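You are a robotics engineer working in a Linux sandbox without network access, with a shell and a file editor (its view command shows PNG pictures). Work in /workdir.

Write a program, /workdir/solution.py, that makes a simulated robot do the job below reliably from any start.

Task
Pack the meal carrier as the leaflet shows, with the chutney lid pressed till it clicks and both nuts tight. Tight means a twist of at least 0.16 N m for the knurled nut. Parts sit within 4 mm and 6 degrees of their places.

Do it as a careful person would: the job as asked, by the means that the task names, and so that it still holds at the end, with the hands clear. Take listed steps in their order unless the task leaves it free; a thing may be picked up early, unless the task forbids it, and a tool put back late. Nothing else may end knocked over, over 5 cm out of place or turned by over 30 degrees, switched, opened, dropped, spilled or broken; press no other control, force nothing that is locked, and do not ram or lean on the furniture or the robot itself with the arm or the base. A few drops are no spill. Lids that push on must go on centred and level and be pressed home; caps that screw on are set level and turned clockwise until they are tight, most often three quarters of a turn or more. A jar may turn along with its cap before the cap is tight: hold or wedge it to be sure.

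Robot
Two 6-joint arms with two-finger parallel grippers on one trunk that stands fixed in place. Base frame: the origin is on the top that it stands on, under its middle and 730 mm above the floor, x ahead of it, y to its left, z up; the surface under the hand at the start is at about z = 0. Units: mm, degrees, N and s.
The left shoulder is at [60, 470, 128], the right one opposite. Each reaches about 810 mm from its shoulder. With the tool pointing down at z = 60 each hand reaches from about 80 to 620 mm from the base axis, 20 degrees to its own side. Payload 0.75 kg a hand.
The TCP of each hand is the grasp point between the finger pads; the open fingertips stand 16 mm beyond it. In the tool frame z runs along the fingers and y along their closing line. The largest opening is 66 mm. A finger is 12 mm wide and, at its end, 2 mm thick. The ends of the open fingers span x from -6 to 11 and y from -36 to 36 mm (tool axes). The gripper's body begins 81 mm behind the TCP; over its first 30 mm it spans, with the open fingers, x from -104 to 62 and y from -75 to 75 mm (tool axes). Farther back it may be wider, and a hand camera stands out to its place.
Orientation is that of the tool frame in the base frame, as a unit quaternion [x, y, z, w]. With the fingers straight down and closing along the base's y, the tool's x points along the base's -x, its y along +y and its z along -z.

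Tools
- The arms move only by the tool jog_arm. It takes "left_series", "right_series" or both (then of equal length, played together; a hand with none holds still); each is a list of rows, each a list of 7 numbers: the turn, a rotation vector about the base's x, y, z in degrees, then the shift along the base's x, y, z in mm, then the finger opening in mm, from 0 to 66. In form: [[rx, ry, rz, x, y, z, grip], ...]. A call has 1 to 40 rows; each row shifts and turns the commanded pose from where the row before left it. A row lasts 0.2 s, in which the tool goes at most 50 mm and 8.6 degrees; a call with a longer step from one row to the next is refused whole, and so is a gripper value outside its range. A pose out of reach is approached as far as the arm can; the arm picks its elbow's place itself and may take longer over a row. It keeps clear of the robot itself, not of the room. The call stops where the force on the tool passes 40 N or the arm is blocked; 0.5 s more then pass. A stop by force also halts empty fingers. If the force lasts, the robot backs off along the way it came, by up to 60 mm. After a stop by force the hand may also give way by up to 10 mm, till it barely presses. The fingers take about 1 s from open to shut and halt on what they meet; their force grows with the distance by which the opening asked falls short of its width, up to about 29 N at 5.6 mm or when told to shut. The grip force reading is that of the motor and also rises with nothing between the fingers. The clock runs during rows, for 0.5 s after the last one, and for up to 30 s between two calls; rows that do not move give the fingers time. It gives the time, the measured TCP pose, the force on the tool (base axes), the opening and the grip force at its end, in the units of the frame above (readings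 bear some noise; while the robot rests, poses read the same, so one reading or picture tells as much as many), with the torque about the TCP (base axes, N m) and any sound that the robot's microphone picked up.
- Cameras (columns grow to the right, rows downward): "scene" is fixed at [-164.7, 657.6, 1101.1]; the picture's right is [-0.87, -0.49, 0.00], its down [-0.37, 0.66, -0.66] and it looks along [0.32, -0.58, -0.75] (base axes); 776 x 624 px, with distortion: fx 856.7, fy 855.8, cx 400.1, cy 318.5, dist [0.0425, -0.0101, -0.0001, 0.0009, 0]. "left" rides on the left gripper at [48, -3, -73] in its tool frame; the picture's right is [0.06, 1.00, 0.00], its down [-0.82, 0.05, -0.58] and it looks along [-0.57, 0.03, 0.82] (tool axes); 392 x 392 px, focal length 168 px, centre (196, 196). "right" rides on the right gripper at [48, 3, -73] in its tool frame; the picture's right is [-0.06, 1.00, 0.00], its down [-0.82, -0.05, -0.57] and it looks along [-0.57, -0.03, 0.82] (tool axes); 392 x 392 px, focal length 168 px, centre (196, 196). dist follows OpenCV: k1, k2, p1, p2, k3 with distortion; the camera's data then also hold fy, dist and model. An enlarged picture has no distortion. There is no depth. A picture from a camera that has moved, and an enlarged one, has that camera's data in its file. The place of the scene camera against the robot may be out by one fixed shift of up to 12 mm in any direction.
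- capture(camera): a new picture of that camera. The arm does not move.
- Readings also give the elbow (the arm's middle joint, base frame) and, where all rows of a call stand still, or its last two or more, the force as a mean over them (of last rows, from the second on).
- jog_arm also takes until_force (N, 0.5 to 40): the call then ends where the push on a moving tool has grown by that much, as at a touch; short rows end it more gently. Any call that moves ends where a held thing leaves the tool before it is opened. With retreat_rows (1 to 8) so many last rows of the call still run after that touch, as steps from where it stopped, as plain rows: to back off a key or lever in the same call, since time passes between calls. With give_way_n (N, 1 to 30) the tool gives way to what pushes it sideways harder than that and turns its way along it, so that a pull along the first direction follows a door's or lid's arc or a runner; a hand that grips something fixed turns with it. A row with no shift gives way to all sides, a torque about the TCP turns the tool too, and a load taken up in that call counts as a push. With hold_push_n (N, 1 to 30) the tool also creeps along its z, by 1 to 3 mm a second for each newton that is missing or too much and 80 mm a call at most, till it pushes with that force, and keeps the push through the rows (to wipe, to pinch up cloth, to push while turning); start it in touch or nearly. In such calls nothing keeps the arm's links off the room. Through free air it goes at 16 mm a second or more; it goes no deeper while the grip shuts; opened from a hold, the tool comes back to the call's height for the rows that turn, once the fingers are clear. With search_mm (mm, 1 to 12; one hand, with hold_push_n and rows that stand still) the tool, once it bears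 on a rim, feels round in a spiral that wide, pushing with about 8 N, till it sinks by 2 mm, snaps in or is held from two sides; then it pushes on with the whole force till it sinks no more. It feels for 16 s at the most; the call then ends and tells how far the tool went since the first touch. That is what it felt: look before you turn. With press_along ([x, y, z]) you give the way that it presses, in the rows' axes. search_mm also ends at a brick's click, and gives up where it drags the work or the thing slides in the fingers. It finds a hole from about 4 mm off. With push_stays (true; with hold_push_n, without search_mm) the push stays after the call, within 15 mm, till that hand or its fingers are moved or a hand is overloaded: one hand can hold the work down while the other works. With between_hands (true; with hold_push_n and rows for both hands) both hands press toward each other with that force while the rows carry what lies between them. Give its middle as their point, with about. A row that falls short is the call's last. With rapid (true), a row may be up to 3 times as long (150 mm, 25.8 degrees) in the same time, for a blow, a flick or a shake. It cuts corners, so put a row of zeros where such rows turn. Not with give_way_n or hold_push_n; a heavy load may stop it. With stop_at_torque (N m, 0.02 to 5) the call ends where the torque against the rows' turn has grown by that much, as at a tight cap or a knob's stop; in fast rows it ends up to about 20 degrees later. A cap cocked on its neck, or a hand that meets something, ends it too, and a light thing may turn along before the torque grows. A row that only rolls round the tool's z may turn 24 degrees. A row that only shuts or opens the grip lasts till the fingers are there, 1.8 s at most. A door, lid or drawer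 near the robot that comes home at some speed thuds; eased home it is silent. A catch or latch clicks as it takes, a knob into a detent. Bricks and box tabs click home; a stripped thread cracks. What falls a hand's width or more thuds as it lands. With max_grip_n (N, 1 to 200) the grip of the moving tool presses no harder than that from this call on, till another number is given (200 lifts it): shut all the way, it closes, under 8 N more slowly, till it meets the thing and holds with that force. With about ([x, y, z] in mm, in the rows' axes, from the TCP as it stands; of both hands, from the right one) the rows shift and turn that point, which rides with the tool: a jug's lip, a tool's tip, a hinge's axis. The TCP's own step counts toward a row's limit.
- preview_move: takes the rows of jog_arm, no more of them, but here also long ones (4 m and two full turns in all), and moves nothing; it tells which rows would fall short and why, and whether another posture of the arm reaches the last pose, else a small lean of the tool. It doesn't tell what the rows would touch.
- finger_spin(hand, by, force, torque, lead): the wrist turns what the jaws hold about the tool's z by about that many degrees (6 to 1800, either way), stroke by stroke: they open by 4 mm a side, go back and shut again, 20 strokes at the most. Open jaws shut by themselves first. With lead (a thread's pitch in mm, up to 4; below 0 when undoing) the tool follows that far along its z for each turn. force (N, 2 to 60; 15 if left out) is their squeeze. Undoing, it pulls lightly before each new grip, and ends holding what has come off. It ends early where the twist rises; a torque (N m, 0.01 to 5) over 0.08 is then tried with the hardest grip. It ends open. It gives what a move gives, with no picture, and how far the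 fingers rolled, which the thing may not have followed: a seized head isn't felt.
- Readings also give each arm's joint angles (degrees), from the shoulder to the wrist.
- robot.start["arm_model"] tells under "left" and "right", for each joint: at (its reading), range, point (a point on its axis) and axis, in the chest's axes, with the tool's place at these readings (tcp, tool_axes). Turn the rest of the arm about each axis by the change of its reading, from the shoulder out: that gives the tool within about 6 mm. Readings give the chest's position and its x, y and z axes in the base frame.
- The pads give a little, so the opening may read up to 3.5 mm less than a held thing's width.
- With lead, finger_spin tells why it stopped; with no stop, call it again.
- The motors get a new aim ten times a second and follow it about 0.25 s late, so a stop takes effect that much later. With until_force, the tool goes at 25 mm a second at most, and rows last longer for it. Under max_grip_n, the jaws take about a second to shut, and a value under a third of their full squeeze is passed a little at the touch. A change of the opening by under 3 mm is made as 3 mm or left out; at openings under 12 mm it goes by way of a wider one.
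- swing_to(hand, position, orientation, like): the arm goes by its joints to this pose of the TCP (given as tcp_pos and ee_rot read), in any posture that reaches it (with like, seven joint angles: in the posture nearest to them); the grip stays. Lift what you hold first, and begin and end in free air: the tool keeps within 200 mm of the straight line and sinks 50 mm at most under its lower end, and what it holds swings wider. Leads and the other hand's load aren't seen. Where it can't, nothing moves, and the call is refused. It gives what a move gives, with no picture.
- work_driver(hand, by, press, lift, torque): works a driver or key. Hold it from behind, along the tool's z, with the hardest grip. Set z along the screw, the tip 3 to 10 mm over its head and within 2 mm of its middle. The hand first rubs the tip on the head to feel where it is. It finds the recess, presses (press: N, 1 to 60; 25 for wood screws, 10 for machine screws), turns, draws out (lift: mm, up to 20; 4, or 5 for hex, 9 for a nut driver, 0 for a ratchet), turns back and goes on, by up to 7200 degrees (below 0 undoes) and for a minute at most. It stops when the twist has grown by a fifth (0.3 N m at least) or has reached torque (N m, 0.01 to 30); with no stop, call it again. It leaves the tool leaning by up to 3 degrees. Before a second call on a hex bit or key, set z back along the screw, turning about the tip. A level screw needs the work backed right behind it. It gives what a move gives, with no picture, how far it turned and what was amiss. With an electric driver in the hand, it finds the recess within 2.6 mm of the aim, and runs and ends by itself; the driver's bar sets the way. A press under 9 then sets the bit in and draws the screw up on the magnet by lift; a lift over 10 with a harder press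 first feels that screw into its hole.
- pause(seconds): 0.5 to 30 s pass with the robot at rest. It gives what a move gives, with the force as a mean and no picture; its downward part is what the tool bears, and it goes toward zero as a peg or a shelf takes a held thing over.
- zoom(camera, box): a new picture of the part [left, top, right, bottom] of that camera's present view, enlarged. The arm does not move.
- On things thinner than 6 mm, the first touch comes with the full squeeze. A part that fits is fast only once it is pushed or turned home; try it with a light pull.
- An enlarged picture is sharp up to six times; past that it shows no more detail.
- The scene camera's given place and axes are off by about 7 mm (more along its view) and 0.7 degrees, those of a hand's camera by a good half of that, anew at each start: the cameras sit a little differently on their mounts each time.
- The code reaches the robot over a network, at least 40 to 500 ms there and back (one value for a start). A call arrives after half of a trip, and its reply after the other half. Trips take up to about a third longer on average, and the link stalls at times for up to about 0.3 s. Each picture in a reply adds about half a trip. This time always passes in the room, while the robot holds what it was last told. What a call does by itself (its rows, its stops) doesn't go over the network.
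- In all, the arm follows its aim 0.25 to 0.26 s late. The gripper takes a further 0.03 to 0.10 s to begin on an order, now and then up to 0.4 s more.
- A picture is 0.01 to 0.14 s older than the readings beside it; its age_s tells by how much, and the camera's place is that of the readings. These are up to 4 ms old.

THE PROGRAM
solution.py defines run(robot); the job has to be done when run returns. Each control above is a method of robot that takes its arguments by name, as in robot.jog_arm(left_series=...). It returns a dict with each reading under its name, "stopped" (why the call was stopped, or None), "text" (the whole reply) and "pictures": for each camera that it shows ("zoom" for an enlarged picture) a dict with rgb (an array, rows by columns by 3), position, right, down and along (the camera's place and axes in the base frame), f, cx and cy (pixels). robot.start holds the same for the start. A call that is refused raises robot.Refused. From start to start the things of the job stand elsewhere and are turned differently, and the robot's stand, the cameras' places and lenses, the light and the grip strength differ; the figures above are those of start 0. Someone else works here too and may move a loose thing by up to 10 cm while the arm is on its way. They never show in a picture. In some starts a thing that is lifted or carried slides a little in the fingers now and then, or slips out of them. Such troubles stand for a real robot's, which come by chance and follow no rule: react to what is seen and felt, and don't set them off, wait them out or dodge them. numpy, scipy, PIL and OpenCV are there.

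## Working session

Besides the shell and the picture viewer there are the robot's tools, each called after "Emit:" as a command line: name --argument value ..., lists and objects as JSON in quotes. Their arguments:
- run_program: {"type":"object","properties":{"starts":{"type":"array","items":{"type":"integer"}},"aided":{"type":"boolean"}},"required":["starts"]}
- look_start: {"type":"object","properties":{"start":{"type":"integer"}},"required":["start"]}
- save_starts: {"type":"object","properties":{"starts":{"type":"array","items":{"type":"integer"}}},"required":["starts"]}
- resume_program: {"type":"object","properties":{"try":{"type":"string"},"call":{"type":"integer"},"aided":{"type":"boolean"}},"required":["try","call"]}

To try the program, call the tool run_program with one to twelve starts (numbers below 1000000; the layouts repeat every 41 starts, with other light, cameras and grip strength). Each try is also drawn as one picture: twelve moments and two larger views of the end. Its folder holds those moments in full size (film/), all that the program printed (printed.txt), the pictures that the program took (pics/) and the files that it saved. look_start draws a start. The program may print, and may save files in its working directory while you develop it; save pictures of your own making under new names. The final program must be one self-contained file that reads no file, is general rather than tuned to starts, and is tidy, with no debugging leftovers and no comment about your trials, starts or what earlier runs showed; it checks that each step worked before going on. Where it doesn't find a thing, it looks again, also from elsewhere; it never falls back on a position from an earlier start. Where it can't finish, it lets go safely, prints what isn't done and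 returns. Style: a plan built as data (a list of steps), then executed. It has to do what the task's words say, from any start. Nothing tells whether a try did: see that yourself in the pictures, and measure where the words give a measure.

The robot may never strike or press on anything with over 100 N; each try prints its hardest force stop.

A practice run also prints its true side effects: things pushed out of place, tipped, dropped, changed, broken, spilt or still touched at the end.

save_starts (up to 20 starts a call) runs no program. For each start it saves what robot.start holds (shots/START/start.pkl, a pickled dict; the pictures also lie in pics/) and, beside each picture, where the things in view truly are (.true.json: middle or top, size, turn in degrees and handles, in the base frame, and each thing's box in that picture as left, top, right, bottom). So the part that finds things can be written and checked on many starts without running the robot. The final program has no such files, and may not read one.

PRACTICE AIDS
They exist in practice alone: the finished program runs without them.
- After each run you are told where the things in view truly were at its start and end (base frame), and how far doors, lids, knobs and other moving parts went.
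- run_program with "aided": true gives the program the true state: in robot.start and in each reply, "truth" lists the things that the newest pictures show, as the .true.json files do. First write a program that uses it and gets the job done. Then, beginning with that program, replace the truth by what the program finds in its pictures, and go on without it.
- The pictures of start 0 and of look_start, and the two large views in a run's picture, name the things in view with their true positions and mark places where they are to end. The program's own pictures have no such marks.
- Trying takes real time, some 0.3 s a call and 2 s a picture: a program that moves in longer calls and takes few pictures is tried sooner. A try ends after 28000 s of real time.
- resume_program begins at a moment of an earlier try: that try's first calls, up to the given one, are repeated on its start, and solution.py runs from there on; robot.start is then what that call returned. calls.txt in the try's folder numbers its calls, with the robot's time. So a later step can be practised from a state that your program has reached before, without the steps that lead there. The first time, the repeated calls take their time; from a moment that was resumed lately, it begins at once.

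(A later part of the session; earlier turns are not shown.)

```bash
cd /workdir && cat src/30_vision.py src/40_arm.py
```

```text
# ---------------------------------------------------------------- fitting the parts' edges to pictures

class View:
    """A picture and the place of its camera (x right, y down, z along its view)."""

    def __init__(self, picture, place, angles=None):
        self.rgb, self.pose, self.angles = picture["rgb"], place, angles
        self.focal, self.centre = picture["f"], np.array([picture["cx"], picture["cy"]])
        self.size = np.array(self.rgb.shape[1::-1])
        self.image = 16 * np.sqrt(self.rgb.astype(np.float32) + 4)
        self.clear = np.ones(self.rgb.shape[:2], np.uint8)
        self.maps = {}
        self.gx, self.gy = self.slopes(0.8)
        self.grain = max(1.0, float(np.percentile(np.sqrt((self.gx ** 2 + self.gy ** 2).sum(2)), 30)))

    def slopes(self, blur):
        smooth = cv2.GaussianBlur(self.image, (0, 0), blur)
        return [cv2.Sobel(smooth, -1, *order, ksize=1) / 2 for order in ((1, 0), (0, 1))]

    @property
    def eye(self):
        return self.pose[:3, 3]

    def project(self, points):
        local = apply(inv(self.pose), points)
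        return local[..., :2] / np.maximum(local[..., 2:], 1.0) * self.focal + self.centre, local[..., 2]

    def shows(self, pixels, border=3):
        inside = ((pixels > border) & (pixels < self.size - border)).all(-1)
        at = np.clip(pixels, 0, self.size - 1).astype(int)
        return inside & (self.clear[at[..., 1], at[..., 0]] > 0)

    def edge_map(self, blur):
        """Sharp edges (not soft shadows), thinned, as (cos, sin) of twice their direction, spread by blur pixels."""
        if 0 not in self.maps:
            xx, yy, xy = (self.gx ** 2).sum(2), (self.gy ** 2).sum(2), (self.gx * self.gy).sum(2)
            slope, double = np.hypot(xx - yy, 2 * xy) ** 0.5, np.arctan2(2 * xy, xx - yy)
            v, u = np.indices(slope.shape, np.float32)
            du, dv = np.cos(double / 2), np.sin(double / 2)
            crest = np.all([slope >= cv2.remap(slope, u + s * du, v + s * dv, cv2.INTER_LINEAR) for s in (1, -1)], 0)
            power = np.maximum(slope - norm(np.dstack(self.slopes(3.5)), axis=2), 0) ** 2
            weight = crest * self.clear * power / (power + (2.5 * self.grain) ** 2)
            self.maps[0] = np.dstack([weight * np.cos(double), weight * np.sin(double)]).astype(np.float32)
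        if blur not in self.maps:
            spread = cv2.GaussianBlur(self.maps[0], (0, 0), blur) * np.float32(2.5 * blur)
            self.maps[blur] = spread / np.maximum(1, norm(spread, axis=2, keepdims=True))
        return self.maps[blur]

    def edge_score(self, pixels, normals, blur):
        """How well each row of pixels lies on edges that have these normals, summed over the row."""
        double = np.c_[normals[:, 0] ** 2 - normals[:, 1] ** 2, 2 * normals[:, 0] * normals[:, 1]]
        found = cv2.remap(self.edge_map(blur), np.float32(pixels - 0.5), None, cv2.INTER_LINEAR)
        return found.reshape(len(pixels), -1) @ double.astype(np.float32).ravel()

    def nearest_edges(self, pixels, normals, reach):
        """For each pixel, the offset along its normal to the likeliest edge, and that edge's weight."""
        steps = np.arange(-2 * reach - 2.5, 2 * reach + 2.6, 0.5)
        line = pixels[:, None] + steps[None, :, None] * normals[:, None] - 0.5
        tangents = normals[:, None, ::-1] * [-1, 1]
        profile = np.mean([cv2.remap(self.image, (line + k * tangents).astype(np.float32), None, cv2.INTER_LINEAR,
                                     borderMode=cv2.BORDER_REPLICATE) for k in (-1.2, 0, 1.2)], axis=0)
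        slope = 2 * norm(gaussian_filter1d(profile, 1.1, axis=1, order=1), axis=2)
        before, here, after = slope[:, 2:-4], slope[:, 3:-3], slope[:, 4:-2]
        strength = here ** 2 / (here ** 2 + (3 * self.grain) ** 2) * ((here >= before) & (here > after))
        best = (strength * np.sqrt(here) * np.exp(-0.5 * (steps[3:-3] / reach) ** 2)).argmax(1)
        pick = np.arange(len(best)), best
        bend = np.minimum(before[pick] - 2 * here[pick] + after[pick], -1e-6)
        return steps[3:-3][best] + np.clip(0.25 * (before[pick] - after[pick]) / bend, -0.3, 0.3), strength[pick]


class Freedom:
    """A way in which some parts or views may be off together: turns about origin and shifts, with their spread."""

    def __init__(self, bodies, origin, degrees=0.0, mm=0.0):
        spread = np.r_[np.radians(np.broadcast_to(degrees, 3)), np.broadcast_to(mm, 3)]
        self.bodies, self.origin = list(bodies), np.array(origin, float)
        self.basis = np.diag(spread)[:, spread > 0]

    def times(self, factor):
        wider = copy.copy(self)
        wider.basis = factor * self.basis
        return wider


def sliding(bodies, degrees, mm):
    """The freedom of things that stand on the table."""
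    return Freedom(bodies, bodies[0].pose[:3, 3], (0, 0, degrees), (mm, mm, 0))


class Fit:
    """Moves parts and views within their freedoms until the parts' edges lie on those in the pictures."""

    def __init__(self, views, parts, freedoms, screens=()):
        self.views, self.parts, self.freedoms, self.screens = views, parts, freedoms, [*parts, *screens]
        ends = np.cumsum([f.basis.shape[1] for f in freedoms])
        self.slices = [slice(end - f.basis.shape[1], end) for f, end in zip(freedoms, ends)]
        self.first = {body: body.pose for f in freedoms for body in f.bodies}
        self.sighted, self.sights = dict(self.first), {}
        self.state = np.zeros(ends[-1])
        self.information = np.eye(ends[-1])
        self.support, self.count = {}, {}

    def place(self, state):
        self.state = state
        for body, first in self.first.items():
            body.pose = first
        for freedom, part in zip(self.freedoms, self.slices):
            motion = twist(freedom.basis @ state[part], freedom.origin)
            for body in freedom.bodies:
                body.pose = motion @ body.pose

    def visible(self, spacing):
        """Per view and part: the edge points and tangents that it shows, in the part's frame."""
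        if any(norm(difference(body.pose, old) * [100, 100, 100, 1, 1, 1]) > 3 for body, old in self.sighted.items()):
            self.sighted, self.sights = {body: body.pose for body in self.first}, {}
        if spacing not in self.sights:
            self.sights[spacing] = []
            for view in self.views:
                found = [part.edges(view.eye, spacing * norm(part.pose[:3, 3] + 15 * Z - view.eye) / view.focal)
                         for part in self.parts]
                points, tangents = (np.vstack(each) for each in zip(*found))
                owner = np.repeat(np.arange(len(found)), [len(each[0]) for each in found])
                pixels, depth = view.project(points)
                ahead = view.project(points + 0.01 * tangents)[0] - pixels
                keep = view.shows(pixels) & (depth > 15) & (norm(ahead, axis=1) * depth > 0.002 * view.focal)
                for screen in self.screens:
                    keep[keep] = ~screen.hides(points[keep], view.eye)
                for index, part in enumerate(self.parts):
                    own = keep & (owner == index)
                    if own.sum() >= 4:
                        local = apply(inv(part.pose), points[own]), tangents[own] @ part.pose[:3, :3]
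                        self.sights[spacing].append((view, part, *local))
        return self.sights[spacing]

    def samples(self, spacing=3.0):
        """Per view and part: its visible edge pixels, their normals, and how the state moves them."""
        for view, part, points, tangents in self.visible(spacing):
            points = apply(part.pose, points)
            pixels, depth = view.project(points)
            rays = (pixels - view.centre) / view.focal
            by_point = (view.pose[:3, :2].T - rays[:, :, None] * view.pose[:3, 2]) * (view.focal / depth)[:, None, None]
            ahead = np.einsum("nij,nj->ni", by_point, tangents @ part.pose[:3, :3].T)
            by_state = np.zeros((len(points), 2, len(self.state)))
            for freedom, columns in zip(self.freedoms, self.slices):
                sign = (part in freedom.bodies) - (view in freedom.bodies)
                if sign:
                    by_twist = np.concatenate([np.cross((points - freedom.origin)[:, None], by_point), by_point], 2)
                    by_state[:, :, columns] = sign * by_twist @ freedom.basis
            yield view, part, pixels, ahead[:, ::-1] * [-1, 1] / norm(ahead, axis=1)[:, None], by_state

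    def solve(self, rounds=3):
        """The best of several searches, and of the first guess, each one refined."""
        def merit():
            return self.quality() - 0.003 * self.state @ self.state, self.state

        found = [self.refine() and merit()]
        for seed in range(rounds):
            self.place(max(found, key=lambda entry: entry[0])[1] if seed % 2 else 0 * self.state)
            found.append(self.search(seed).refine() and merit())
        self.place(max(found, key=lambda entry: entry[0])[1])
        return self.refine((1.0, 0.8))

    def search(self, seed=0, tries=2500):
        """Tries many states, narrowing in on the best; for errors beyond the reach of refine."""
        rng = np.random.default_rng(seed)
        samples = [sample for sample in self.samples(5.0) if sample[4].any()]
        if not samples:
            return self
        moves = np.vstack([s[4].reshape(-1, len(self.state)) for s in samples])
        gains, axes = np.linalg.eigh(moves.T @ moves / len(moves) * 2)
        gains = np.sqrt(np.maximum(gains, 1e-9))
        blurs = [b for b in (12, 8, 5, 3, 2, 1.3, 1) if b < max(gains.max() / 3, 2.1)]
        states = rng.normal(size=(tries, len(gains))) * 1.2 * np.minimum(1, gains / blurs[0]) @ axes.T
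        states[0] = 0
        for blur in blurs:
            score = -1.0 * ((states + self.state) ** 2).sum(1)
            for view, _, pixels, normals, by_state in samples:
                moved = np.float32(states) @ np.float32(by_state).reshape(-1, len(gains)).T
                score += view.edge_score(np.float32(pixels) + moved.reshape(tries, -1, 2), normals, blur)
            ranked = states[np.argsort(-score)[:tries // 3]]
            spots, free, best = ranked @ axes * gains, np.ones(len(ranked), bool), []
            while len(best) < 40 and free.any():
                best.append(ranked[free.argmax()])
                free &= norm(spots - spots[free.argmax()], axis=1) > 1.2 * blur
            parents = np.r_[np.arange(len(best)), (len(best) * rng.random(tries - len(best)) ** 2).astype(int)]
            jitter = rng.normal(size=states.shape) * np.minimum(0.5, 0.7 * blur / gains) @ axes.T
            jitter[:len(best)] = 0
            states = np.array(best)[parents] + jitter
        self.place(self.state + best[0])
        return self

    def refine(self, reaches=(2.0, 1.5, 1.0, 1.0, 0.8)):
        for reach in reaches:
            self.information, pull = np.eye(len(self.state)), -self.state
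            self.support, self.count = {}, {}
            for view, part, pixels, normals, by_state in self.samples():
                offset, weight = view.nearest_edges(pixels, normals, reach)
                self.support[view, part] = float(np.mean((abs(offset) < 1) * weight))
                self.count[view, part] = len(offset)
                weight = weight / (1 + (offset / (0.7 * reach)) ** 2) ** 2 / reach ** 2
                slope = np.einsum("ni,nik->nk", normals, by_state)
                self.information = self.information + slope.T @ (weight[:, None] * slope)
                pull = pull + slope.T @ (weight * offset)
            self.place(self.state + np.linalg.solve(self.information, pull))
        return self

    def quality(self, part=None, view=None):
        """The share of the visible edges that were found in the pictures."""
        keys = [key for key in self.count if view in (None, key[0]) and part in (None, key[1])]
        return sum(self.support[key] * self.count[key] for key in keys) / (sum(self.count[key] for key in keys) + 3)


def fitted(views, parts, freedoms, screens=()):
    """A solved fit; where it is poor, one with three times the freedom if that is clearly better."""
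    fit = Fit(views, parts, freedoms, screens).solve()
    if fit.quality() < 0.65:
        wide = Fit(views, parts, [freedom.times(3) for freedom in freedoms], screens).solve()
        if wide.quality() > fit.quality() + 0.08:
            return wide
        fit.place(fit.state)
    return fit


def measure(across, own, stack, part, pads=None):
    """Fits two hands' views to the carrier's stack, and the part to both; pads is where the own hand holds it."""
    held = pads is not None
    watcher = Freedom([across], 100 * Z, (0.3, 0.3, 1), (3, 3, 2))
    worker = Freedom([own, part] if held else [own], 100 * Z, (0.3, 0.3, 1), (3, 3, 2))
    loose = Freedom([part], pads if held else part.pose[:3, 3], 2, 2)
    views, parts = [across, own], [*stack, part]
    fitted([across], stack, [watcher], [part])
    if held:
        Fit([own], [part], [loose.times(0.6)], stack).solve()
    for _ in range(2):
        fitted(views if held else [own], parts if held else stack, [worker], [] if held else [part])
        fitted(views, [part], [loose], stack)
        play = [sliding([each], 0.3, 0.4) for each in stack[1:]]
        fit = Fit(views, parts, [watcher, worker, loose, *play]).refine()
        if fit.quality(part, across) > 0.6:
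            break
    for each in stack[1:]:
        if 0.15 < fit.quality(each) < 0.5:
            Fit(views, [each], [sliding([each], 0.7, 1.2)], [other for other in parts if other is not each]).solve(1)
    return fit


def camera_pose(picture):
    axes = np.c_[picture["right"], picture["down"], picture["along"]]
    return pose(Rotation.from_matrix(axes).as_matrix(), picture["position"])


class Fingers:
    """The straight outlines of a hand's two fingers, as its own camera sees them (tool frame)."""

    TIP = ((8.4, -0.35, 16), (-1.2, -0.35, 16))
    INNER = ((-1.2, -0.35, 16), (-17.8, 4.2, -30))
    OUTER = ((8.4, 1.2, 16), (18.1, 20.0, -30))

    def __init__(self, opening, place=np.eye(4)):
        self.opening, self.pose = opening, place

    def spread(self, points, side):
        return (np.array(points, float) + [0, self.opening / 2, 0]) * [1, side, 1]

    def edges(self, eye=None, step=None):
        lines = [(self.spread(line, side), count) for side in (1, -1)
                 for line, count in ((self.TIP, 8), (self.INNER, 25), (self.OUTER, 25))]
        points = np.vstack([a + np.linspace(0.1, 0.9, n)[:, None] * (b - a) for (a, b), n in lines])
        tangents = np.vstack([np.tile((b - a) / norm(b - a), (n, 1)) for (a, b), n in lines])
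        return apply(self.pose, points), tangents @ self.pose[:3, :3].T

    def hides(self, points, eye):
        return np.zeros(len(points), bool)

    def mask(self, view):
        """Marks the pixels that the fingers cover in the hand's own picture."""
        blade = [*self.TIP, (8.4, 1.2, 16), (-27, 6, -75), (-27, 28, -75), (18.1, 20, -30), (22, 28, -48)]
        knuckle = [(15, 2, -25), (18, 20, -30), (29, 3, -44), (29, 27, -44), (25, 3, -60), (25, 27, -60), (-25, 6, -75)]
        for side in (1, -1):
            for corners in (blade, knuckle):
                pixels = view.project(apply(self.pose, self.spread(corners, side)))[0]
                hull = cv2.convexHull(np.clip(pixels, -20000, 20000).astype(np.int32))
                cv2.fillConvexPoly(view.clear, hull, 0)
        view.clear = cv2.erode(view.clear, np.ones((7, 7), np.uint8))


def find_mount(picture, nominal, opening):
    """Where a hand's camera truly sits on the tool, from its dark fingers against the lighter room."""
    view, fingers = View(picture, nominal), Fingers(opening)
    points, tangents = fingers.edges()
    pixels = view.project(points)[0]
    normals = (view.project(points + 0.01 * tangents)[0] - pixels)[:, ::-1] * [-1, 1]
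    normals /= norm(normals, axis=1)[:, None]
    for side, rows in zip((1, -1), np.split(np.arange(len(points)), 2)):
        inside = view.project(fingers.spread([(2, 6, -5)], side))[0]
        normals[rows] *= np.sign(((pixels[rows] - inside) * normals[rows]).sum(1))[:, None]
    light = np.log(cv2.GaussianBlur(picture["rgb"].max(2).astype(np.float32), (0, 0), 1) + 8)
    best = np.zeros(3)
    for step, reach in ((1.5, 12), (0.4, 5)):
        offsets = best + step * (np.indices([2 * reach + 1] * 3).reshape(3, -1).T - reach)
        moved = view.project(points - offsets[:, None])[0]
        outer, inner = (cv2.remap(light, (moved + k * normals).astype(np.float32), None, cv2.INTER_LINEAR,
                                  borderMode=cv2.BORDER_REPLICATE) for k in (2 + step, -2 - step))
        best = offsets[np.clip(outer - inner, -1, 1).sum(1).argmax()]
    view.pose = shift(*best) @ nominal
    fit = Fit([view], [fingers], [Freedom([view], view.eye, 0.25, 5)]).refine()
    return view.pose, fit.quality()


# ---------------------------------------------------------------- the arms

DOWN = pose(np.diag([-1.0, 1.0, -1.0]))
OPEN = 66.0
WRIST = [3, 4, 5]


def hand(place, yaw=0.0, lean=0.0):
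    """A tool pose: the camera looks toward yaw, and the fingers point that way by lean from straight down."""
    return upright(place, yaw) @ turn(Y, -lean) @ DOWN


class Trouble(Exception):
    """A step did not work out."""


class Arm:
    """One arm, moved in true poses: its joints' reading errors are calibrated and their friction is made up for."""

    JOINTS = [0, 1, 3, 4, 5, 6]
    FRICTION = np.radians([0.2, 0.95, 0.45, 0.13, 0.2, 0.2])

    def __init__(self, robot, side):
        self.robot, self.side, self.sign = robot, side, 1 if side == "left" else -1
        model, chest = robot.start["arm_model"][side], np.array(robot.start["chest position"])
        self.zero = np.radians(model["at"])[self.JOINTS]
        self.pivots, self.axes = np.array(model["point"])[self.JOINTS] + chest, np.array(model["axis"])[self.JOINTS]
        self.axes /= norm(self.axes, axis=1)[:, None]
        self.tool = pose(Rotation.from_matrix(np.transpose(model["tool_axes"])).as_matrix(), model["tcp"] + chest)
        self.offsets, self.slack = np.zeros(6), np.zeros(6)
        self.opening, self.heard, self.command = OPEN, "", Rotation.from_matrix(DOWN[:3, :3])
        self.carrier = None  # where the carrier stands, as this arm last saw it
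        self.hold = None  # the pose of the held part in the tool's frame
        self.take(robot.start)
        picture = robot.start["pictures"][side]
        self.focal, self.pixels = picture["f"], len(picture["rgb"])
        self.given_mount = inv(self.pose) @ camera_pose(picture)
        self.mount = self.seen_mount = find_mount(picture, self.given_mount, self.width)[0]

    def forward(self, angles):
        """The tool's pose at these joint angles, and how each joint turns and shifts it."""
        T, axes, pivots = np.eye(4), [], []
        for axis, pivot, angle in zip(self.axes, self.pivots, angles - self.zero):
            axes.append(T[:3, :3] @ axis)
            pivots.append(apply(T, pivot))
            T = T @ twist(np.r_[axis * angle, 0, 0, 0], pivot)
        T = T @ self.tool
        return T, np.r_[np.transpose(axes), np.cross(axes, T[:3, 3] - pivots).T]

    def solve(self, goal, angles):
        """The joint angles near the given ones that bring the tool to goal, or as near as they can."""
        scale = np.r_[300, 300, 300, 1, 1, 1]
        for _ in range(60):
            now, rates = self.forward(angles)
            rates = rates * scale[:, None]
            step = np.linalg.solve(rates.T @ rates + 25 * np.eye(6), rates.T @ (scale * difference(goal, now)))
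            angles = angles + step * min(1, 0.3 / max(abs(step).max(), 1e-9))
            if abs(step).max() < 1e-5:
                break
        return angles

    def bearings(self, goal):
        """The direction from the shoulder to goal, and how far the hand is turned from it (degrees)."""
        arm = goal[:2, 3] - self.pivots[0, :2]
        heading = np.degrees(np.arctan2(arm[1], arm[0]))
        return heading, wrap(yaw_of(goal) + 180 - heading)

    def strain(self, goal):
        """Below 1 where the arm reaches goal, elbow up, with room to spare in every joint."""
        heading, roll = self.bearings(goal)
        angles = self.solve(goal, np.radians([-self.sign * heading, 10, 70, 0, 90, self.sign * roll]))
        miss = norm(difference(goal, self.forward(angles)[0])[3:])
        shoulder, elbow, _, pitch, roll = np.degrees(angles[1:])
        return max(miss, 28 / max(elbow, 1), elbow / 168, shoulder / 64, -shoulder / 95, pitch / 118, abs(roll) / 160)

    def effort(self, goal):
        """A cost by which to choose among goals."""
        strain = self.strain(goal)
        return strain + 10 * max(0, strain - 1) + abs(self.bearings(goal)[1]) / 1000

    def eased(self, goal):
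        """The goal, with the tool leaning away from the shoulder as far as it takes to reach it."""
        axis = turn(Z, self.bearings(goal)[0])[:3, 1]
        options = [twist(np.r_[-np.radians(lean) * axis, 0, 0, 0], goal[:3, 3]) @ goal for lean in range(0, 61, 10)]
        return min(options, key=lambda option: max(self.strain(option), 0.95))

    def take(self, reply):
        self.reply, self.width = reply, reply[self.side + "_gripper_width"]
        self.heard += "".join(line for line in reply["text"].splitlines() if line.startswith("heard"))
        read = pose(Rotation.from_quat(reply[self.side + "_ee_rot"]).as_matrix(), reply[self.side + "_tcp_pos"])
        self.angles = self.solve(read, np.radians(reply[self.side + "_joint angles"])[self.JOINTS])
        return reply

    @property
    def pose(self):
        return self.forward(self.angles + self.offsets)[0]

    def jog(self, rows, **options):
        """Plays the rows and keeps track of the commanded orientation; tells why it stopped early, if it did."""
        series = [[*map(float, row), float(self.opening)] for row in rows]
        self.take(self.robot.jog_arm(**{self.side + "_series": series}, **options))
        for row in series:
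            self.command = Rotation.from_rotvec(row[:3], degrees=True) * self.command
        if self.reply["stopped"]:
            self.command = Rotation.from_quat(self.reply[self.side + "_ee_rot"])
        if self.reply["stopped"] or "hold_push_n" in options:
            self.slack = np.zeros(6)
        return self.reply["stopped"]

    def roll(self, degrees, pace=23.0, **options):
        """Lets the fingers reach their opening, then turns the wrist alone, clockwise as seen from behind."""
        count = int(abs(degrees) / pace) + 1
        row = np.r_[self.command.apply(Z) * degrees / count, 0, 0, 0]
        return self.jog([np.zeros(6)] + [row] * count, **options)

    def path(self, goals, pace):
        """Poses along straight lines through the goals, gently started and stopped, the wrist within its range."""
        now = self.pose
        for goal in goals:
            swing = sum(self.bearings(goal)) - sum(self.bearings(now))
            unswung = goal @ turn(goal[2, :3], -swing)
            step = difference(unswung, now)
            degrees = np.degrees(norm(step[:3])) + abs(swing)
            count = int(1.5 * max(norm(step[3:]) / pace, degrees / min(7.0, pace / 3))) + 1
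            for time in np.arange(1, count + 1) / count:
                share = time * time * (3 - 2 * time)
                point = blend(now, unswung, share)
                yield point @ turn(point[2, :3], share * swing)
            now = goal

    def follow(self, waypoints, friction=FRICTION):
        """Plays a path of joint angles. Each joint's command leads by its friction while it moves, then lets up."""
        start, angles, lead, commands = self.angles, self.angles, self.slack, [self.angles + self.slack]
        for ahead in waypoints:
            angles, lead = ahead, np.clip(lead + 20 * (ahead - angles) * friction / self.FRICTION, -friction, friction) \
                if friction is not self.FRICTION else np.clip(lead + 3.5 * (ahead - angles), -friction, friction)
            commands.append(angles + lead)
        rows, poses = [], [self.forward(command)[0] for command in [*commands, commands[-1], angles]]
        for before, after in zip(poses, poses[1:]):
            step = difference(after, before) * np.r_[[180 / np.pi] * 3, 1, 1, 1]
            pieces = int(max(norm(step[:3]) / 8.5, norm(step[3:]) / 49)) + 1
            rows += [step / pieces] * pieces
        for first in range(0, len(rows), 40):
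            if self.jog(rows[first:first + 40]):
                raise Trouble(f"the {self.side} arm was stopped ({self.reply['stopped']})")
        slid = abs(self.angles - start) > 0.3 * self.FRICTION
        self.slack = np.clip(np.where(slid, 0.5, 1) * (angles - self.angles), -self.FRICTION, self.FRICTION)

    def go(self, *goals, pace=35.0):
        """Takes the tool through the goals, at this many mm a row at the most."""
        waypoints = [self.angles]
        for point in self.path(goals, pace):
            waypoints.append(self.solve(point, waypoints[-1] + self.offsets) - self.offsets)
        self.follow(waypoints[1:])

    def miss(self, goal, spot):
        """How far the tool is turned from goal about the vertical (as mm at the rods), and a spot of it shifted."""
        return np.r_[SPAN * difference(goal, self.pose)[2], apply(goal, spot) - apply(self.pose, spot)]

    def trim(self, goal, spot, joints, friction):
        """A fine move of a few joints alone, which takes away as many terms of the miss; the tool may lean for it."""
        now, rates = self.forward(self.angles + self.offsets)
        rates = np.r_[SPAN * rates[2:3], rates[3:] + np.cross(rates[:3].T, now[:3, :3] @ spot).T][:len(joints), joints]
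        miss, step = self.miss(goal, spot)[:len(joints)], np.zeros(6)
        step[joints] = np.linalg.solve(rates.T @ rates + 50 * np.eye(len(joints)), rates.T @ miss)
        target, count = self.angles + step, int(norm(miss) / 2) + 1
        self.follow(np.linspace(self.angles, target, count + 1)[1:], friction)
        return np.sign(step) * (target - self.angles)

    def reach(self, goal, pace, within, spot=(0, 0, 0)):
        """Goes to goal, then trims till a spot of the tool rests that near (mm) to its place."""
        for attempt in range(3):
            miss = difference(goal, self.pose)
            if norm(miss[3:]) > 5 or norm(miss[:2]) > np.radians(1.5):
                self.go(goal, pace=pace)
        friction = self.FRICTION * 1.0
        for attempt in range(8):
            miss = self.miss(goal, spot)
            level = abs(miss[3]) < 2 or attempt > 3
            if level and norm(miss[:3]) < within:
                break
            short = self.trim(goal, spot, WRIST if level else [1, *WRIST], friction)
            friction = np.clip(friction + 0.7 * short, 0.3 * self.FRICTION, 3 * self.FRICTION)

    def grip(self, opening, force=200):
        self.opening = opening
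        self.jog([np.zeros(6)] * 2, max_grip_n=force)

    def look(self, points=None, margin=20):
        """A view from the hand's camera; with points, enlarged to the part of the picture that holds them."""
        box = None
        if points is not None:
            local, size = apply(inv(self.pose @ self.mount), points), self.pixels
            pixels = np.clip(local[:, :2] / np.maximum(local[:, 2:], 1) * self.focal + size / 2, 0, size)
            margins = 2 * margin * self.focal / np.median(norm(local, axis=1))
            side = int(np.clip(np.ptp(pixels, axis=0).max() + margins, size / 4, size))
            corner = np.clip((pixels.min(0) + pixels.max(0) - side) / 2, 0, size - side).astype(int).tolist()
            box = [*corner, corner[0] + side, corner[1] + side] if side < 0.85 * size else None
        reply = self.robot.zoom(camera=self.side, box=box) if box else self.robot.capture(camera=self.side)
        picture = reply["pictures"]["zoom" if box else self.side]
        self.angles = self.solve(camera_pose(picture) @ inv(self.given_mount), self.angles)
        view = View(picture, self.pose @ self.mount, self.angles)
        Fingers(self.width, self.pose).mask(view)
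        return view

    def calibrate(self, views, parts):
        """Finds the joints' offsets and the camera's mount from views that were fitted to the parts."""
        spread = np.r_[np.radians([0.5, 0.6, 0.6, 1.5, 1.5, 4, 0.2, 0.2, 0.2]), 0.7, 0.5, 0.7, np.radians(10), 40, 40]
        noise = np.r_[np.radians([0.2] * 3), 1, 1, 1]
        middle = np.mean([part.pose[:3, 3] for part in parts], axis=0)

        def unpack(state):
            x = state * spread
            return x[:6], twist(x[6:12], self.seen_mount[:3, 3]) @ self.seen_mount, twist(np.r_[0, 0, x[12:], 0], middle)

        def misses(state):
            offsets, mount, motion = unpack(state)
            each = np.ravel([difference(motion @ view.pose, self.forward(view.angles + offsets)[0] @ mount) / noise
                             for view in views])
            return np.r_[2 * np.arcsinh(each / 2), state]

        self.offsets, self.mount, motion = unpack(least_squares(misses, np.zeros(len(spread)), x_scale=1.0).x)
        for body in [*views, *parts]:
            body.pose = motion @ body.pose
```

```bash
cd /workdir && cat src/50_plan.py src/60_job.py
```

```text
# ---------------------------------------------------------------- the plan

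class Handling(NamedTuple):
    """How a kind of part is held."""
    grips: list  # tool poses in the part's frame
    turns: tuple  # turns about its z that leave it looking the same
    gap: float  # the opening on the way in
    width: float  # the opening that holds it
    force: float


class Step(NamedTuple):
    action: str
    side: str
    part: str = ""
    seat: tuple = (0, 0, 0)  # the part's place in the carrier's frame
    turns: tuple = (0, 180)  # the ways round it may go in
    entry: float = 0.0  # its height when it meets the rods, ring, pot or tube
    play: float = 1.0  # how well it has to be lined up by then
    aim: float = -3.0  # how far over its seat the hand aims when it sets the part down


def pinch(point, yaw=0.0, lean=0.0):
    """The tool pose that has the ends of the finger pads at point."""
    return hand(point, yaw, lean) @ shift(x=-3, z=-12)


HALF, ROUND = (0, 180), tuple(range(0, 360, 30))
BY_THE_WALL = Handling([pinch((0, 50.7, 34), yaw) for yaw in HALF], HALF, 22, 3, 200)
HANDLING = {
    "frame": Handling([pinch((*TUBE, 26), yaw) for yaw in HALF], (0,), 45, 18, 200),
    "rice tin": BY_THE_WALL,
    "lentil tin": BY_THE_WALL,
    "date tin": BY_THE_WALL,
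    "chutney pot": Handling([pinch((0, 0, 19.5), 0, 20)], ROUND, 56, 35.8, 15),
    "chutney lid": Handling([pinch((0, 0, 11.5), 0, 20)], ROUND, 56, 35, 15),
    "carrier lid": Handling([pinch((0, 0, 9.5), 90)], HALF, 64, 42.5, 200),
    "handle": Handling([pinch((0, 0, 35))], HALF, 40, 12, 200),
    "nut": Handling([hand((0, 0, 20))], ROUND, 50, 27.2, 20),
    "spoon": Handling([pinch((0, 0, 113), yaw) for yaw in HALF], (0,), 30, 5.3, 200),
}

PLAN = [
    Step("survey", "left"),
    Step("survey", "right"),
    Step("set out", "right", "frame"),
    Step("put on", "left", "rice tin", (0, 0, PLATE), entry=ROD_TOP - EAR),
    Step("put on", "right", "lentil tin", (0, 0, PLATE + TIN_HEIGHT), entry=ROD_TOP - EAR),
    Step("put on", "left", "date tin", (0, 0, PLATE + 2 * TIN_HEIGHT), entry=ROD_TOP - EAR),
    Step("put on", "left", "chutney pot", (0, 0, 93), (90,), entry=103.5),
    Step("put on", "left", "chutney lid", (0, 0, 115), (90,), entry=119, aim=-5),
    Step("press", "right", "chutney lid", (0, 0, 115)),
    Step("put on", "right", "carrier lid", (0, 0, 131), entry=ROD_TOP),
    Step("put on", "right", "handle", (0, 0, 147), entry=ROD_TOP),
    Step("screw on", "right", "first nut", (*RODS[0], 152), entry=ROD_TOP, play=0.7),
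    Step("screw on", "right", "second nut", (*RODS[1], 152), entry=ROD_TOP, play=0.7),
    Step("put on", "left", "spoon", (*TUBE, PLATE), (0,), entry=TUBE_TOP, play=1.5, aim=6),
]

ON_TRAYS = {
    "left": ["rice tin", "date tin", "chutney pot", "chutney lid", "spoon"],
    "right": ["lentil tin", "carrier lid", "handle", "first nut", "second nut", "frame"],
}
SURVEY = {
    "left": [hand((300, 235, 270)), hand((210, 265, 200), -20, 25), hand((330, 175, 220), 80),
             hand((340, 275, 220), -95, 15)],
    "right": [hand((300, -305, 270)), hand((210, -335, 200), 20, 25), hand((330, -245, 220), -80),
              hand((340, -345, 220), 95, 15)],
}
THREADED = ("rice tin", "lentil tin", "date tin", "carrier lid", "handle")
ATTEMPTS = 6
CLEAR = 230.0  # from this height on, the fingers clear everything on the table


# ---------------------------------------------------------------- the job

def outline(parts):
    return np.vstack([part.outline() for part in parts])


def raised(T, height):
    """The pose lifted to at least this height."""
    return shift(z=max(0, height - T[2, 3])) @ T


def gripper_points(gap):
    """Points on the lower faces of the gripper, in the tool's frame."""
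    fingers = [(x, side * (gap / 2 + y), z) for side in (1, -1)
               for z, front, back, thick in ((16, -2, 9, 2), (0, -7, 12, 8), (-15, -13, 15, 14), (-30, -18, 18, 20))
               for x in (front, back) for y in (0, thick)]
    rail = [(x, y, -62) for x in (-20, 20) for y in range(-75, 76, 15)]
    camera = [(x, y, -59) for x in (34, 62) for y in (-15, 15)]
    return np.array(fingers + rail + camera + [(x, y, -81) for x in range(-104, 63, 15) for y in (-35, 0, 35)])


def levelled(carrier):
    """The carrier's pose without its apparent tilt, true at the height of its lid."""
    return upright(apply(carrier, 130 * Z) - 130 * Z, yaw_of(carrier))


def offset(part, seat):
    """How far the part's holes, or its foot, lie to the side of their places."""
    guides = [(*rod, EAR * ("tin" in part.kind)) for rod in RODS] if part.kind in THREADED else [(0, 0, 0)]
    return norm((apply(part.pose, guides) - apply(seat, guides))[:, :2], axis=1).max()


def seated(part, step):
    """Whether the part, in the carrier's frame, sits in its place."""
    return norm(part.pose[:3, 3] - step.seat) < 3.8 and tilt_of(part.pose) < 5.5


class Packer:
    def __init__(self, robot):
        self.robot = robot
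        self.arms = {side: Arm(robot, side) for side in ("left", "right")}
        self.loose = {"left": {}, "right": {}}  # parts by name, in the base frame as each arm sees it
        self.packed = {}  # parts by name, in the carrier's frame
        self.held = None

    def other(self, arm):
        return self.arms["left" if arm.side == "right" else "right"]

    # -- seeing

    def neighbours(self, arm, part):
        """The other parts, in the base frame as this arm sees it."""
        return [each for each in self.loose[arm.side].values() if each is not part] + \
               [Part(name, arm.carrier @ each.pose) for name, each in self.packed.items() if name != part.name]

    def locate(self, arm, part):
        """Corrects a loose part's pose from a close look; tells whether it is there."""
        before, group = part.pose, [part]
        if part.kind == "spoon":
            group.append(Part("spoon stand", part.pose))
        view = arm.look(part.outline())
        freedoms = [Freedom(group, part.pose[:3, 3], (0.3, 0.3, 4), (4, 4, 1.5))]
        if part.kind == "spoon":
            freedoms.append(Freedom([part], apply(part.pose, 15 * Z), (1, 1, 0)))
        if fitted([view], group, freedoms, self.neighbours(arm, part)).quality() < 0.42:
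            part.pose = before
            return False
        if tilt_of(part.pose) < 1 and part.kind != "spoon":
            part.pose = upright(part.pose[:3, 3], yaw_of(part.pose))
        return True

    def seek(self, arm, part):
        """Looks for a part that is no longer where it was, from there and from elsewhere."""
        arm.opening = OPEN
        for post in [arm.eased(raised(arm.pose, CLEAR)), *SURVEY[arm.side]]:
            self.travel(arm, post)
            if detect(arm.look(), part, self.neighbours(arm, part)):
                return
        raise Trouble(f"the {part.name} was not found")

    def watch(self, arm, part):
        """Measures with both hands' cameras where the carrier stands; gives the part as it lies in its frame."""
        stack, both = [each for name, each in self.packed.items() if name != part.name], (self.other(arm), arm)
        seen = Part(part.name, inv(arm.carrier) @ (arm.pose @ arm.hold if self.held else part.pose))
        views = [each.look(apply(each.carrier, outline([*stack, seen])), 12) for each in both]
        for each, view in zip(both, views):
            view.pose = inv(levelled(each.carrier)) @ view.pose
        tool = views[1].pose @ inv(arm.mount)
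        Fingers(arm.width, tool).mask(views[0])
        if self.held:
            seen.pose = tool @ arm.hold
        fit = measure(*views, stack, seen, apply(tool, 12 * Z) if self.held else None)
        if fit.quality(view=views[0]) < 0.4:
            raise Trouble("the carrier is not where it was")
        for each, view in zip(both, views):
            each.carrier = each.pose @ each.mount @ inv(view.pose)
        if fit.quality(seen) < 0.4:
            raise Trouble(f"the {part.name} is not where it was expected")
        part.pose = arm.carrier @ seen.pose
        if self.held:
            arm.hold = inv(arm.pose) @ part.pose
        return seen

    # -- moving about

    def post(self, arm):
        """Where an idle hand watches the carrier from."""
        x, y = (225, -40) if arm.carrier is None else arm.carrier[:2, 3]
        return arm.eased(hand((x, y + 160 * arm.sign, 270), -90 * arm.sign, 40))

    def travel(self, arm, goal):
        """Takes the empty hand to goal, over the top of everything."""
        if norm(difference(goal, arm.pose)[3:5]) < 25:
            return arm.go(goal)
        arm.go(*[arm.eased(raised(end, CLEAR)) for end in (arm.pose, goal) if end[2, 3] < CLEAR - 10], goal)

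    def withdraw(self, arm, rise=25):
        """Draws the hand straight up off the carrier and takes it to its post."""
        arm.go(shift(z=rise) @ arm.pose, pace=10)
        arm.opening = OPEN
        self.travel(arm, self.post(arm))

    def choose_grip(self, arm, part, seats):
        """The grip with the most room, for the joints and round the gripper, both here and at one of the seats."""
        way = HANDLING[part.kind]
        obstacles = outline(self.neighbours(arm, part))

        def crowding(goal):
            gaps = apply(goal, gripper_points(way.gap))[:, None] - obstacles
            gaps[..., 2] = np.maximum(gaps[..., 2], 0)
            return max(0, 1 - norm(gaps, axis=2).min(initial=15) / 15)

        def cost(grip, degrees):
            goal = part.pose @ turn(Z, degrees) @ grip
            return max(arm.effort(goal), arm.effort(shift(z=60) @ goal)) + crowding(goal) + at_seat[id(grip)]

        at_seat = {id(grip): min(arm.effort(seat @ grip) for seat in seats) for grip in way.grips}
        grip, degrees = min(((grip, degrees) for grip in way.grips for degrees in way.turns), key=lambda c: cost(*c))
        part.pose = part.pose @ turn(Z, degrees)
        return grip

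    # -- handling

    def holds(self, arm, part):
        return abs(arm.width - HANDLING[part.kind].width) < (1.6 if "tin" in part.kind else 2.5)

    def approach(self, arm, part, seats):
        """Brings the open fingers round the part, looking on the way; tells whether it stayed in its place."""
        grip = self.choose_grip(arm, part, seats)
        arm.opening = OPEN
        self.travel(arm, arm.eased(raised(shift(z=60) @ part.pose @ grip, 200 if part.kind == "frame" else 150)))
        if not self.locate(arm, part):
            return False
        arm.opening = HANDLING[part.kind].gap
        for rise, leeway in ((35, 8), (0, 4)):
            goal = shift(z=rise) @ part.pose @ grip
            arm.go(goal, pace=20 if rise else 10, within=2 if rise else 1)
            if not self.locate(arm, part) or norm(difference(shift(z=rise) @ part.pose @ grip, goal)[3:]) > leeway:
                arm.go(shift(z=45 - rise) @ arm.pose, pace=10)
                return False
        if norm(difference(part.pose @ grip, arm.pose)[3:]) > 1.5:
            arm.go(part.pose @ grip, pace=10, within=1)
        return True

    def fetch(self, arm, part, seats):
        """Picks the part up, holding it so that it can go to one of the seats (base frame)."""
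        way = HANDLING[part.kind]
        for _ in range(4):
            if self.approach(arm, part, seats):
                hold = inv(arm.pose) @ part.pose
                arm.grip(0, way.force)
                if self.holds(arm, part):
                    self.held, arm.hold = part, hold
                    return
                arm.grip(way.gap)
                arm.go(shift(z=45) @ arm.pose, pace=10)
            self.seek(arm, part)
        raise Trouble(f"the {part.name} could not be picked up")

    def release(self, arm):
        """Opens the fingers just clear of the held part."""
        part, self.held = self.held, None
        arm.grip(HANDLING[part.kind].width + 9)

    def line_up(self, arm, step):
        """Fetches the part and brings it just over its entry; gives the tool's goal for any height of the part."""
        seats = [upright(step.seat, degrees) for degrees in step.turns]
        over = max(step.entry + 15, ROD_TOP + 12 if step.part != "spoon" else 0)
        part = self.loose[arm.side][step.part]
        if not self.held:
            self.fetch(arm, part, [arm.carrier @ raised(seat, over) for seat in seats])
        seat = min(seats, key=lambda seat: arm.effort(arm.carrier @ raised(seat, over) @ inv(arm.hold)))

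        def goal(height):
            return arm.carrier @ shift(z=height - seat[2, 3]) @ seat @ inv(arm.hold)

        arm.go(raised(arm.pose, min(arm.pose[2, 3] + 35, goal(over)[2, 3])), pace=10)
        arm.go(raised(arm.pose, goal(over)[2, 3]), goal(over), pace=25)
        self.watch(arm, part)
        arm.go(goal(step.entry + 14), pace=15)
        for attempt in range(6):
            arm.go(goal(step.entry + 6), pace=8, within=0.7 * step.play)
            if offset(self.watch(arm, part), seat) < step.play * (1 + attempt / 8):
                return part, goal
        raise Trouble(f"the {part.name} could not be lined up")

    def lower(self, arm, part, goal, heights, pace):
        """Lowers the held part through these heights and checks that it went along."""
        for height in heights:
            if arm.move(goal(height), pace=pace):
                raise Trouble(f"the {part.name} jammed or slipped")
        seen = self.watch(arm, part)
        if seen.pose[2, 3] > heights[-1] + 5 or tilt_of(seen.pose) > 5:
            raise Trouble(f"the {part.name} caught on something")

    def accept(self, arm, step):
        """Takes the open hand away and checks that the part sits in its place."""
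        self.withdraw(arm)
        seen = self.watch(arm, self.loose[arm.side][step.part])
        if not seated(seen, step):
            raise Trouble(f"the {step.part} does not sit in its place")
        self.packed[step.part] = seen
        del self.loose[arm.side][step.part]

    # -- the actions of the plan

    def survey(self, arm, step):
        """Finds the parts on the arm's side, and calibrates the arm on them."""
        views, parts = [], self.loose[arm.side]
        for post in SURVEY[arm.side]:
            arm.go(post)
            views.append(arm.look())
            if parts:
                fitted(views[-1:], [*parts.values()], [Freedom(views[-1:], arm.pose[:3, 3], 2.5, 5)])
            for name in ON_TRAYS[arm.side]:
                if name not in parts and name not in ("spoon", "frame"):
                    part = Part(name)
                    if detect(views[-1], part, [*parts.values()]):
                        parts[name] = part
            if parts:
                Fit(views, [*parts.values()], [*[Freedom([view], view.eye, 3, 6) for view in views],
                                               *[sliding([part], 5, 3) for part in parts.values()]]).refine()
                arm.calibrate(views, [*parts.values()])
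        for name in ON_TRAYS[arm.side]:
            if name not in parts:
                part = Part(name)
                if any(detect(view, part, [*parts.values()]) for view in views[::-1]):
                    parts[name] = part
                else:
                    raise Trouble(f"the {name} was not found")

    def set_out(self, arm, step):
        """Stands the frame between the trays, where both hands reach all of it."""
        frame = self.loose[arm.side][step.part]
        self.travel(self.other(arm), self.post(self.other(arm)))
        low = 105 + max(part.pose[1, 3] for part in self.loose["right"].values() if part is not frame)
        high = min(part.pose[1, 3] for part in self.loose["left"].values()) - 138
        place = upright((225, np.clip(-40, low, high) if low < high else (low + high) / 2, 0), 180)
        if not self.held:
            self.fetch(arm, frame, [place])
        ends = [upright((*end[:2, 3], 25), yaw_of(end)) for end in (arm.pose @ arm.hold, place)]
        arm.go(*[blend(*ends, share) @ inv(arm.hold) for share in (0, 0.5, 1)], pace=20)
        arm.go(shift(z=8) @ place @ inv(arm.hold), pace=10, within=2)
        arm.go(shift(z=-3) @ place @ inv(arm.hold), pace=5)
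        frame.pose = upright((*(arm.pose @ arm.hold)[:2, 3], 0), yaw_of(arm.pose @ arm.hold))
        self.release(arm)
        self.withdraw(arm, 70)
        for each in self.arms.values():
            seen = Part("frame", frame.pose)
            freedom = Freedom([seen], frame.pose[:3, 3], (0, 0, 2), (7, 7, 2))
            if fitted([each.look(seen.outline(), 30)], [seen], [freedom]).quality() < 0.45:
                raise Trouble("the frame does not stand where it was put")
            each.carrier = seen.pose
        self.packed[step.part] = Part(step.part, np.eye(4))
        del self.loose[arm.side][step.part]

    def put_on(self, arm, step):
        part, goal = self.line_up(arm, step)
        floor = step.seat[2] + max(step.aim, 0)
        inside = max(step.entry - 12, floor + 4)
        self.lower(arm, part, goal, (step.entry + 1, inside), 5)
        if inside > floor + 10:
            self.lower(arm, part, goal, np.linspace(inside, floor + 6, int((inside - floor) / 25) + 2)[1:], 8)
            arm.go(goal(floor + 4), pace=5, within=1)
        arm.go(goal(step.seat[2] + step.aim), pace=4)
        seen = self.watch(arm, part)
        if seen.pose[2, 3] > floor + 4:
            raise Trouble(f"the {part.name} did not go down to its place")
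        self.release(arm)
        part.pose = shift(z=step.seat[2] - seen.pose[2, 3]) @ part.pose
        self.accept(arm, step)

    def press(self, arm, step):
        """Presses the lid home with the shut fingertips, harder each time till it has clicked."""
        lid = Part(step.part, arm.carrier @ self.packed[step.part].pose)

        def goal(rise):
            return shift(*lid.pose[:3, 3]) @ hand((0, 0, CAP_TOP + 16 + rise), yaw_of(arm.carrier)) @ shift(x=-3.5)

        arm.opening = 0
        self.travel(arm, goal(20))
        self.watch(arm, lid)
        arm.go(goal(3), pace=8, within=1)
        for force in (15, 22, 30):
            arm.jog([np.zeros(6)] * 10, hold_push_n=force)
            clicked = any("snap" in each.heard for each in self.arms.values())
            if clicked:
                break
        self.withdraw(arm)
        seen = self.packed[step.part] = self.watch(arm, lid)
        if not seated(seen, step) or not (clicked or seen.pose[2, 3] < step.seat[2] + 0.8):
            raise Trouble(f"the {step.part} did not click home")

    def screw_on(self, arm, step):
        part, goal = self.line_up(arm, step)
        self.lower(arm, part, goal, (step.entry + 1, step.entry - 4), 5)
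        arm.move(goal(step.entry - 12), pace=5)
        self.watch(arm, part)
        self.held = None
        for i in range(6):
            z = arm.pose[2, 3]
            arm.take(self.robot.finger_spin(hand=arm.side, by=360 if i == 0 else 900, force=20, torque=0.22, lead=1.0))
            arm.opening, arm.slack = arm.width, np.zeros(6)
            part.pose = shift(z=arm.pose[2, 3] - z) @ part.pose
            self.watch(arm, part)
            if "twist" in arm.reply["text"] or "torque" in (arm.reply["stopped"] or ""):
                break
        self.accept(arm, step)

    # -- carrying out the plan

    def recover(self, arm, step):
        """After a mishap, clears the hand and finds a part that it has lost; tells whether the step is done even so."""
        part = self.loose[arm.side].get(step.part)
        if self.held and self.holds(arm, self.held):
            return False
        if self.held:
            part.pose, self.held = arm.pose @ arm.hold, None
            arm.grip(HANDLING[part.kind].width + 9)
        if arm.pose[2, 3] < CLEAR:
            arm.go(shift(z=40) @ arm.pose, pace=10)
        if part is None:
            return False
        if self.packed and norm((apply(inv(arm.carrier), part.pose[:3, 3]) - step.seat)[:2]) < 25:
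            part.pose = arm.carrier @ upright(step.seat, yaw_of(inv(arm.carrier) @ part.pose))
            self.accept(arm, step)
            return True
        self.seek(arm, part)
        return False

    def perform(self, step):
        arm, action = self.arms[step.side], getattr(self, step.action.replace(" ", "_"))
        for attempt in range(ATTEMPTS):
            try:
                if not (attempt and self.recover(arm, step)):
                    action(arm, step)
                return
            except (Trouble, self.robot.Refused) as error:
                print(f"{step.action} {step.part}: {error}")
        raise Trouble(f"no success in {ATTEMPTS} attempts")


def run(robot):
    packer = Packer(robot)
    for index, step in enumerate(PLAN):
        try:
            packer.perform(step)
        except Trouble:
            print("Not done:", "; ".join(f"{each.action} {each.part}" for each in PLAN[index:]))
            return
    print("The meal carrier is packed.")
```

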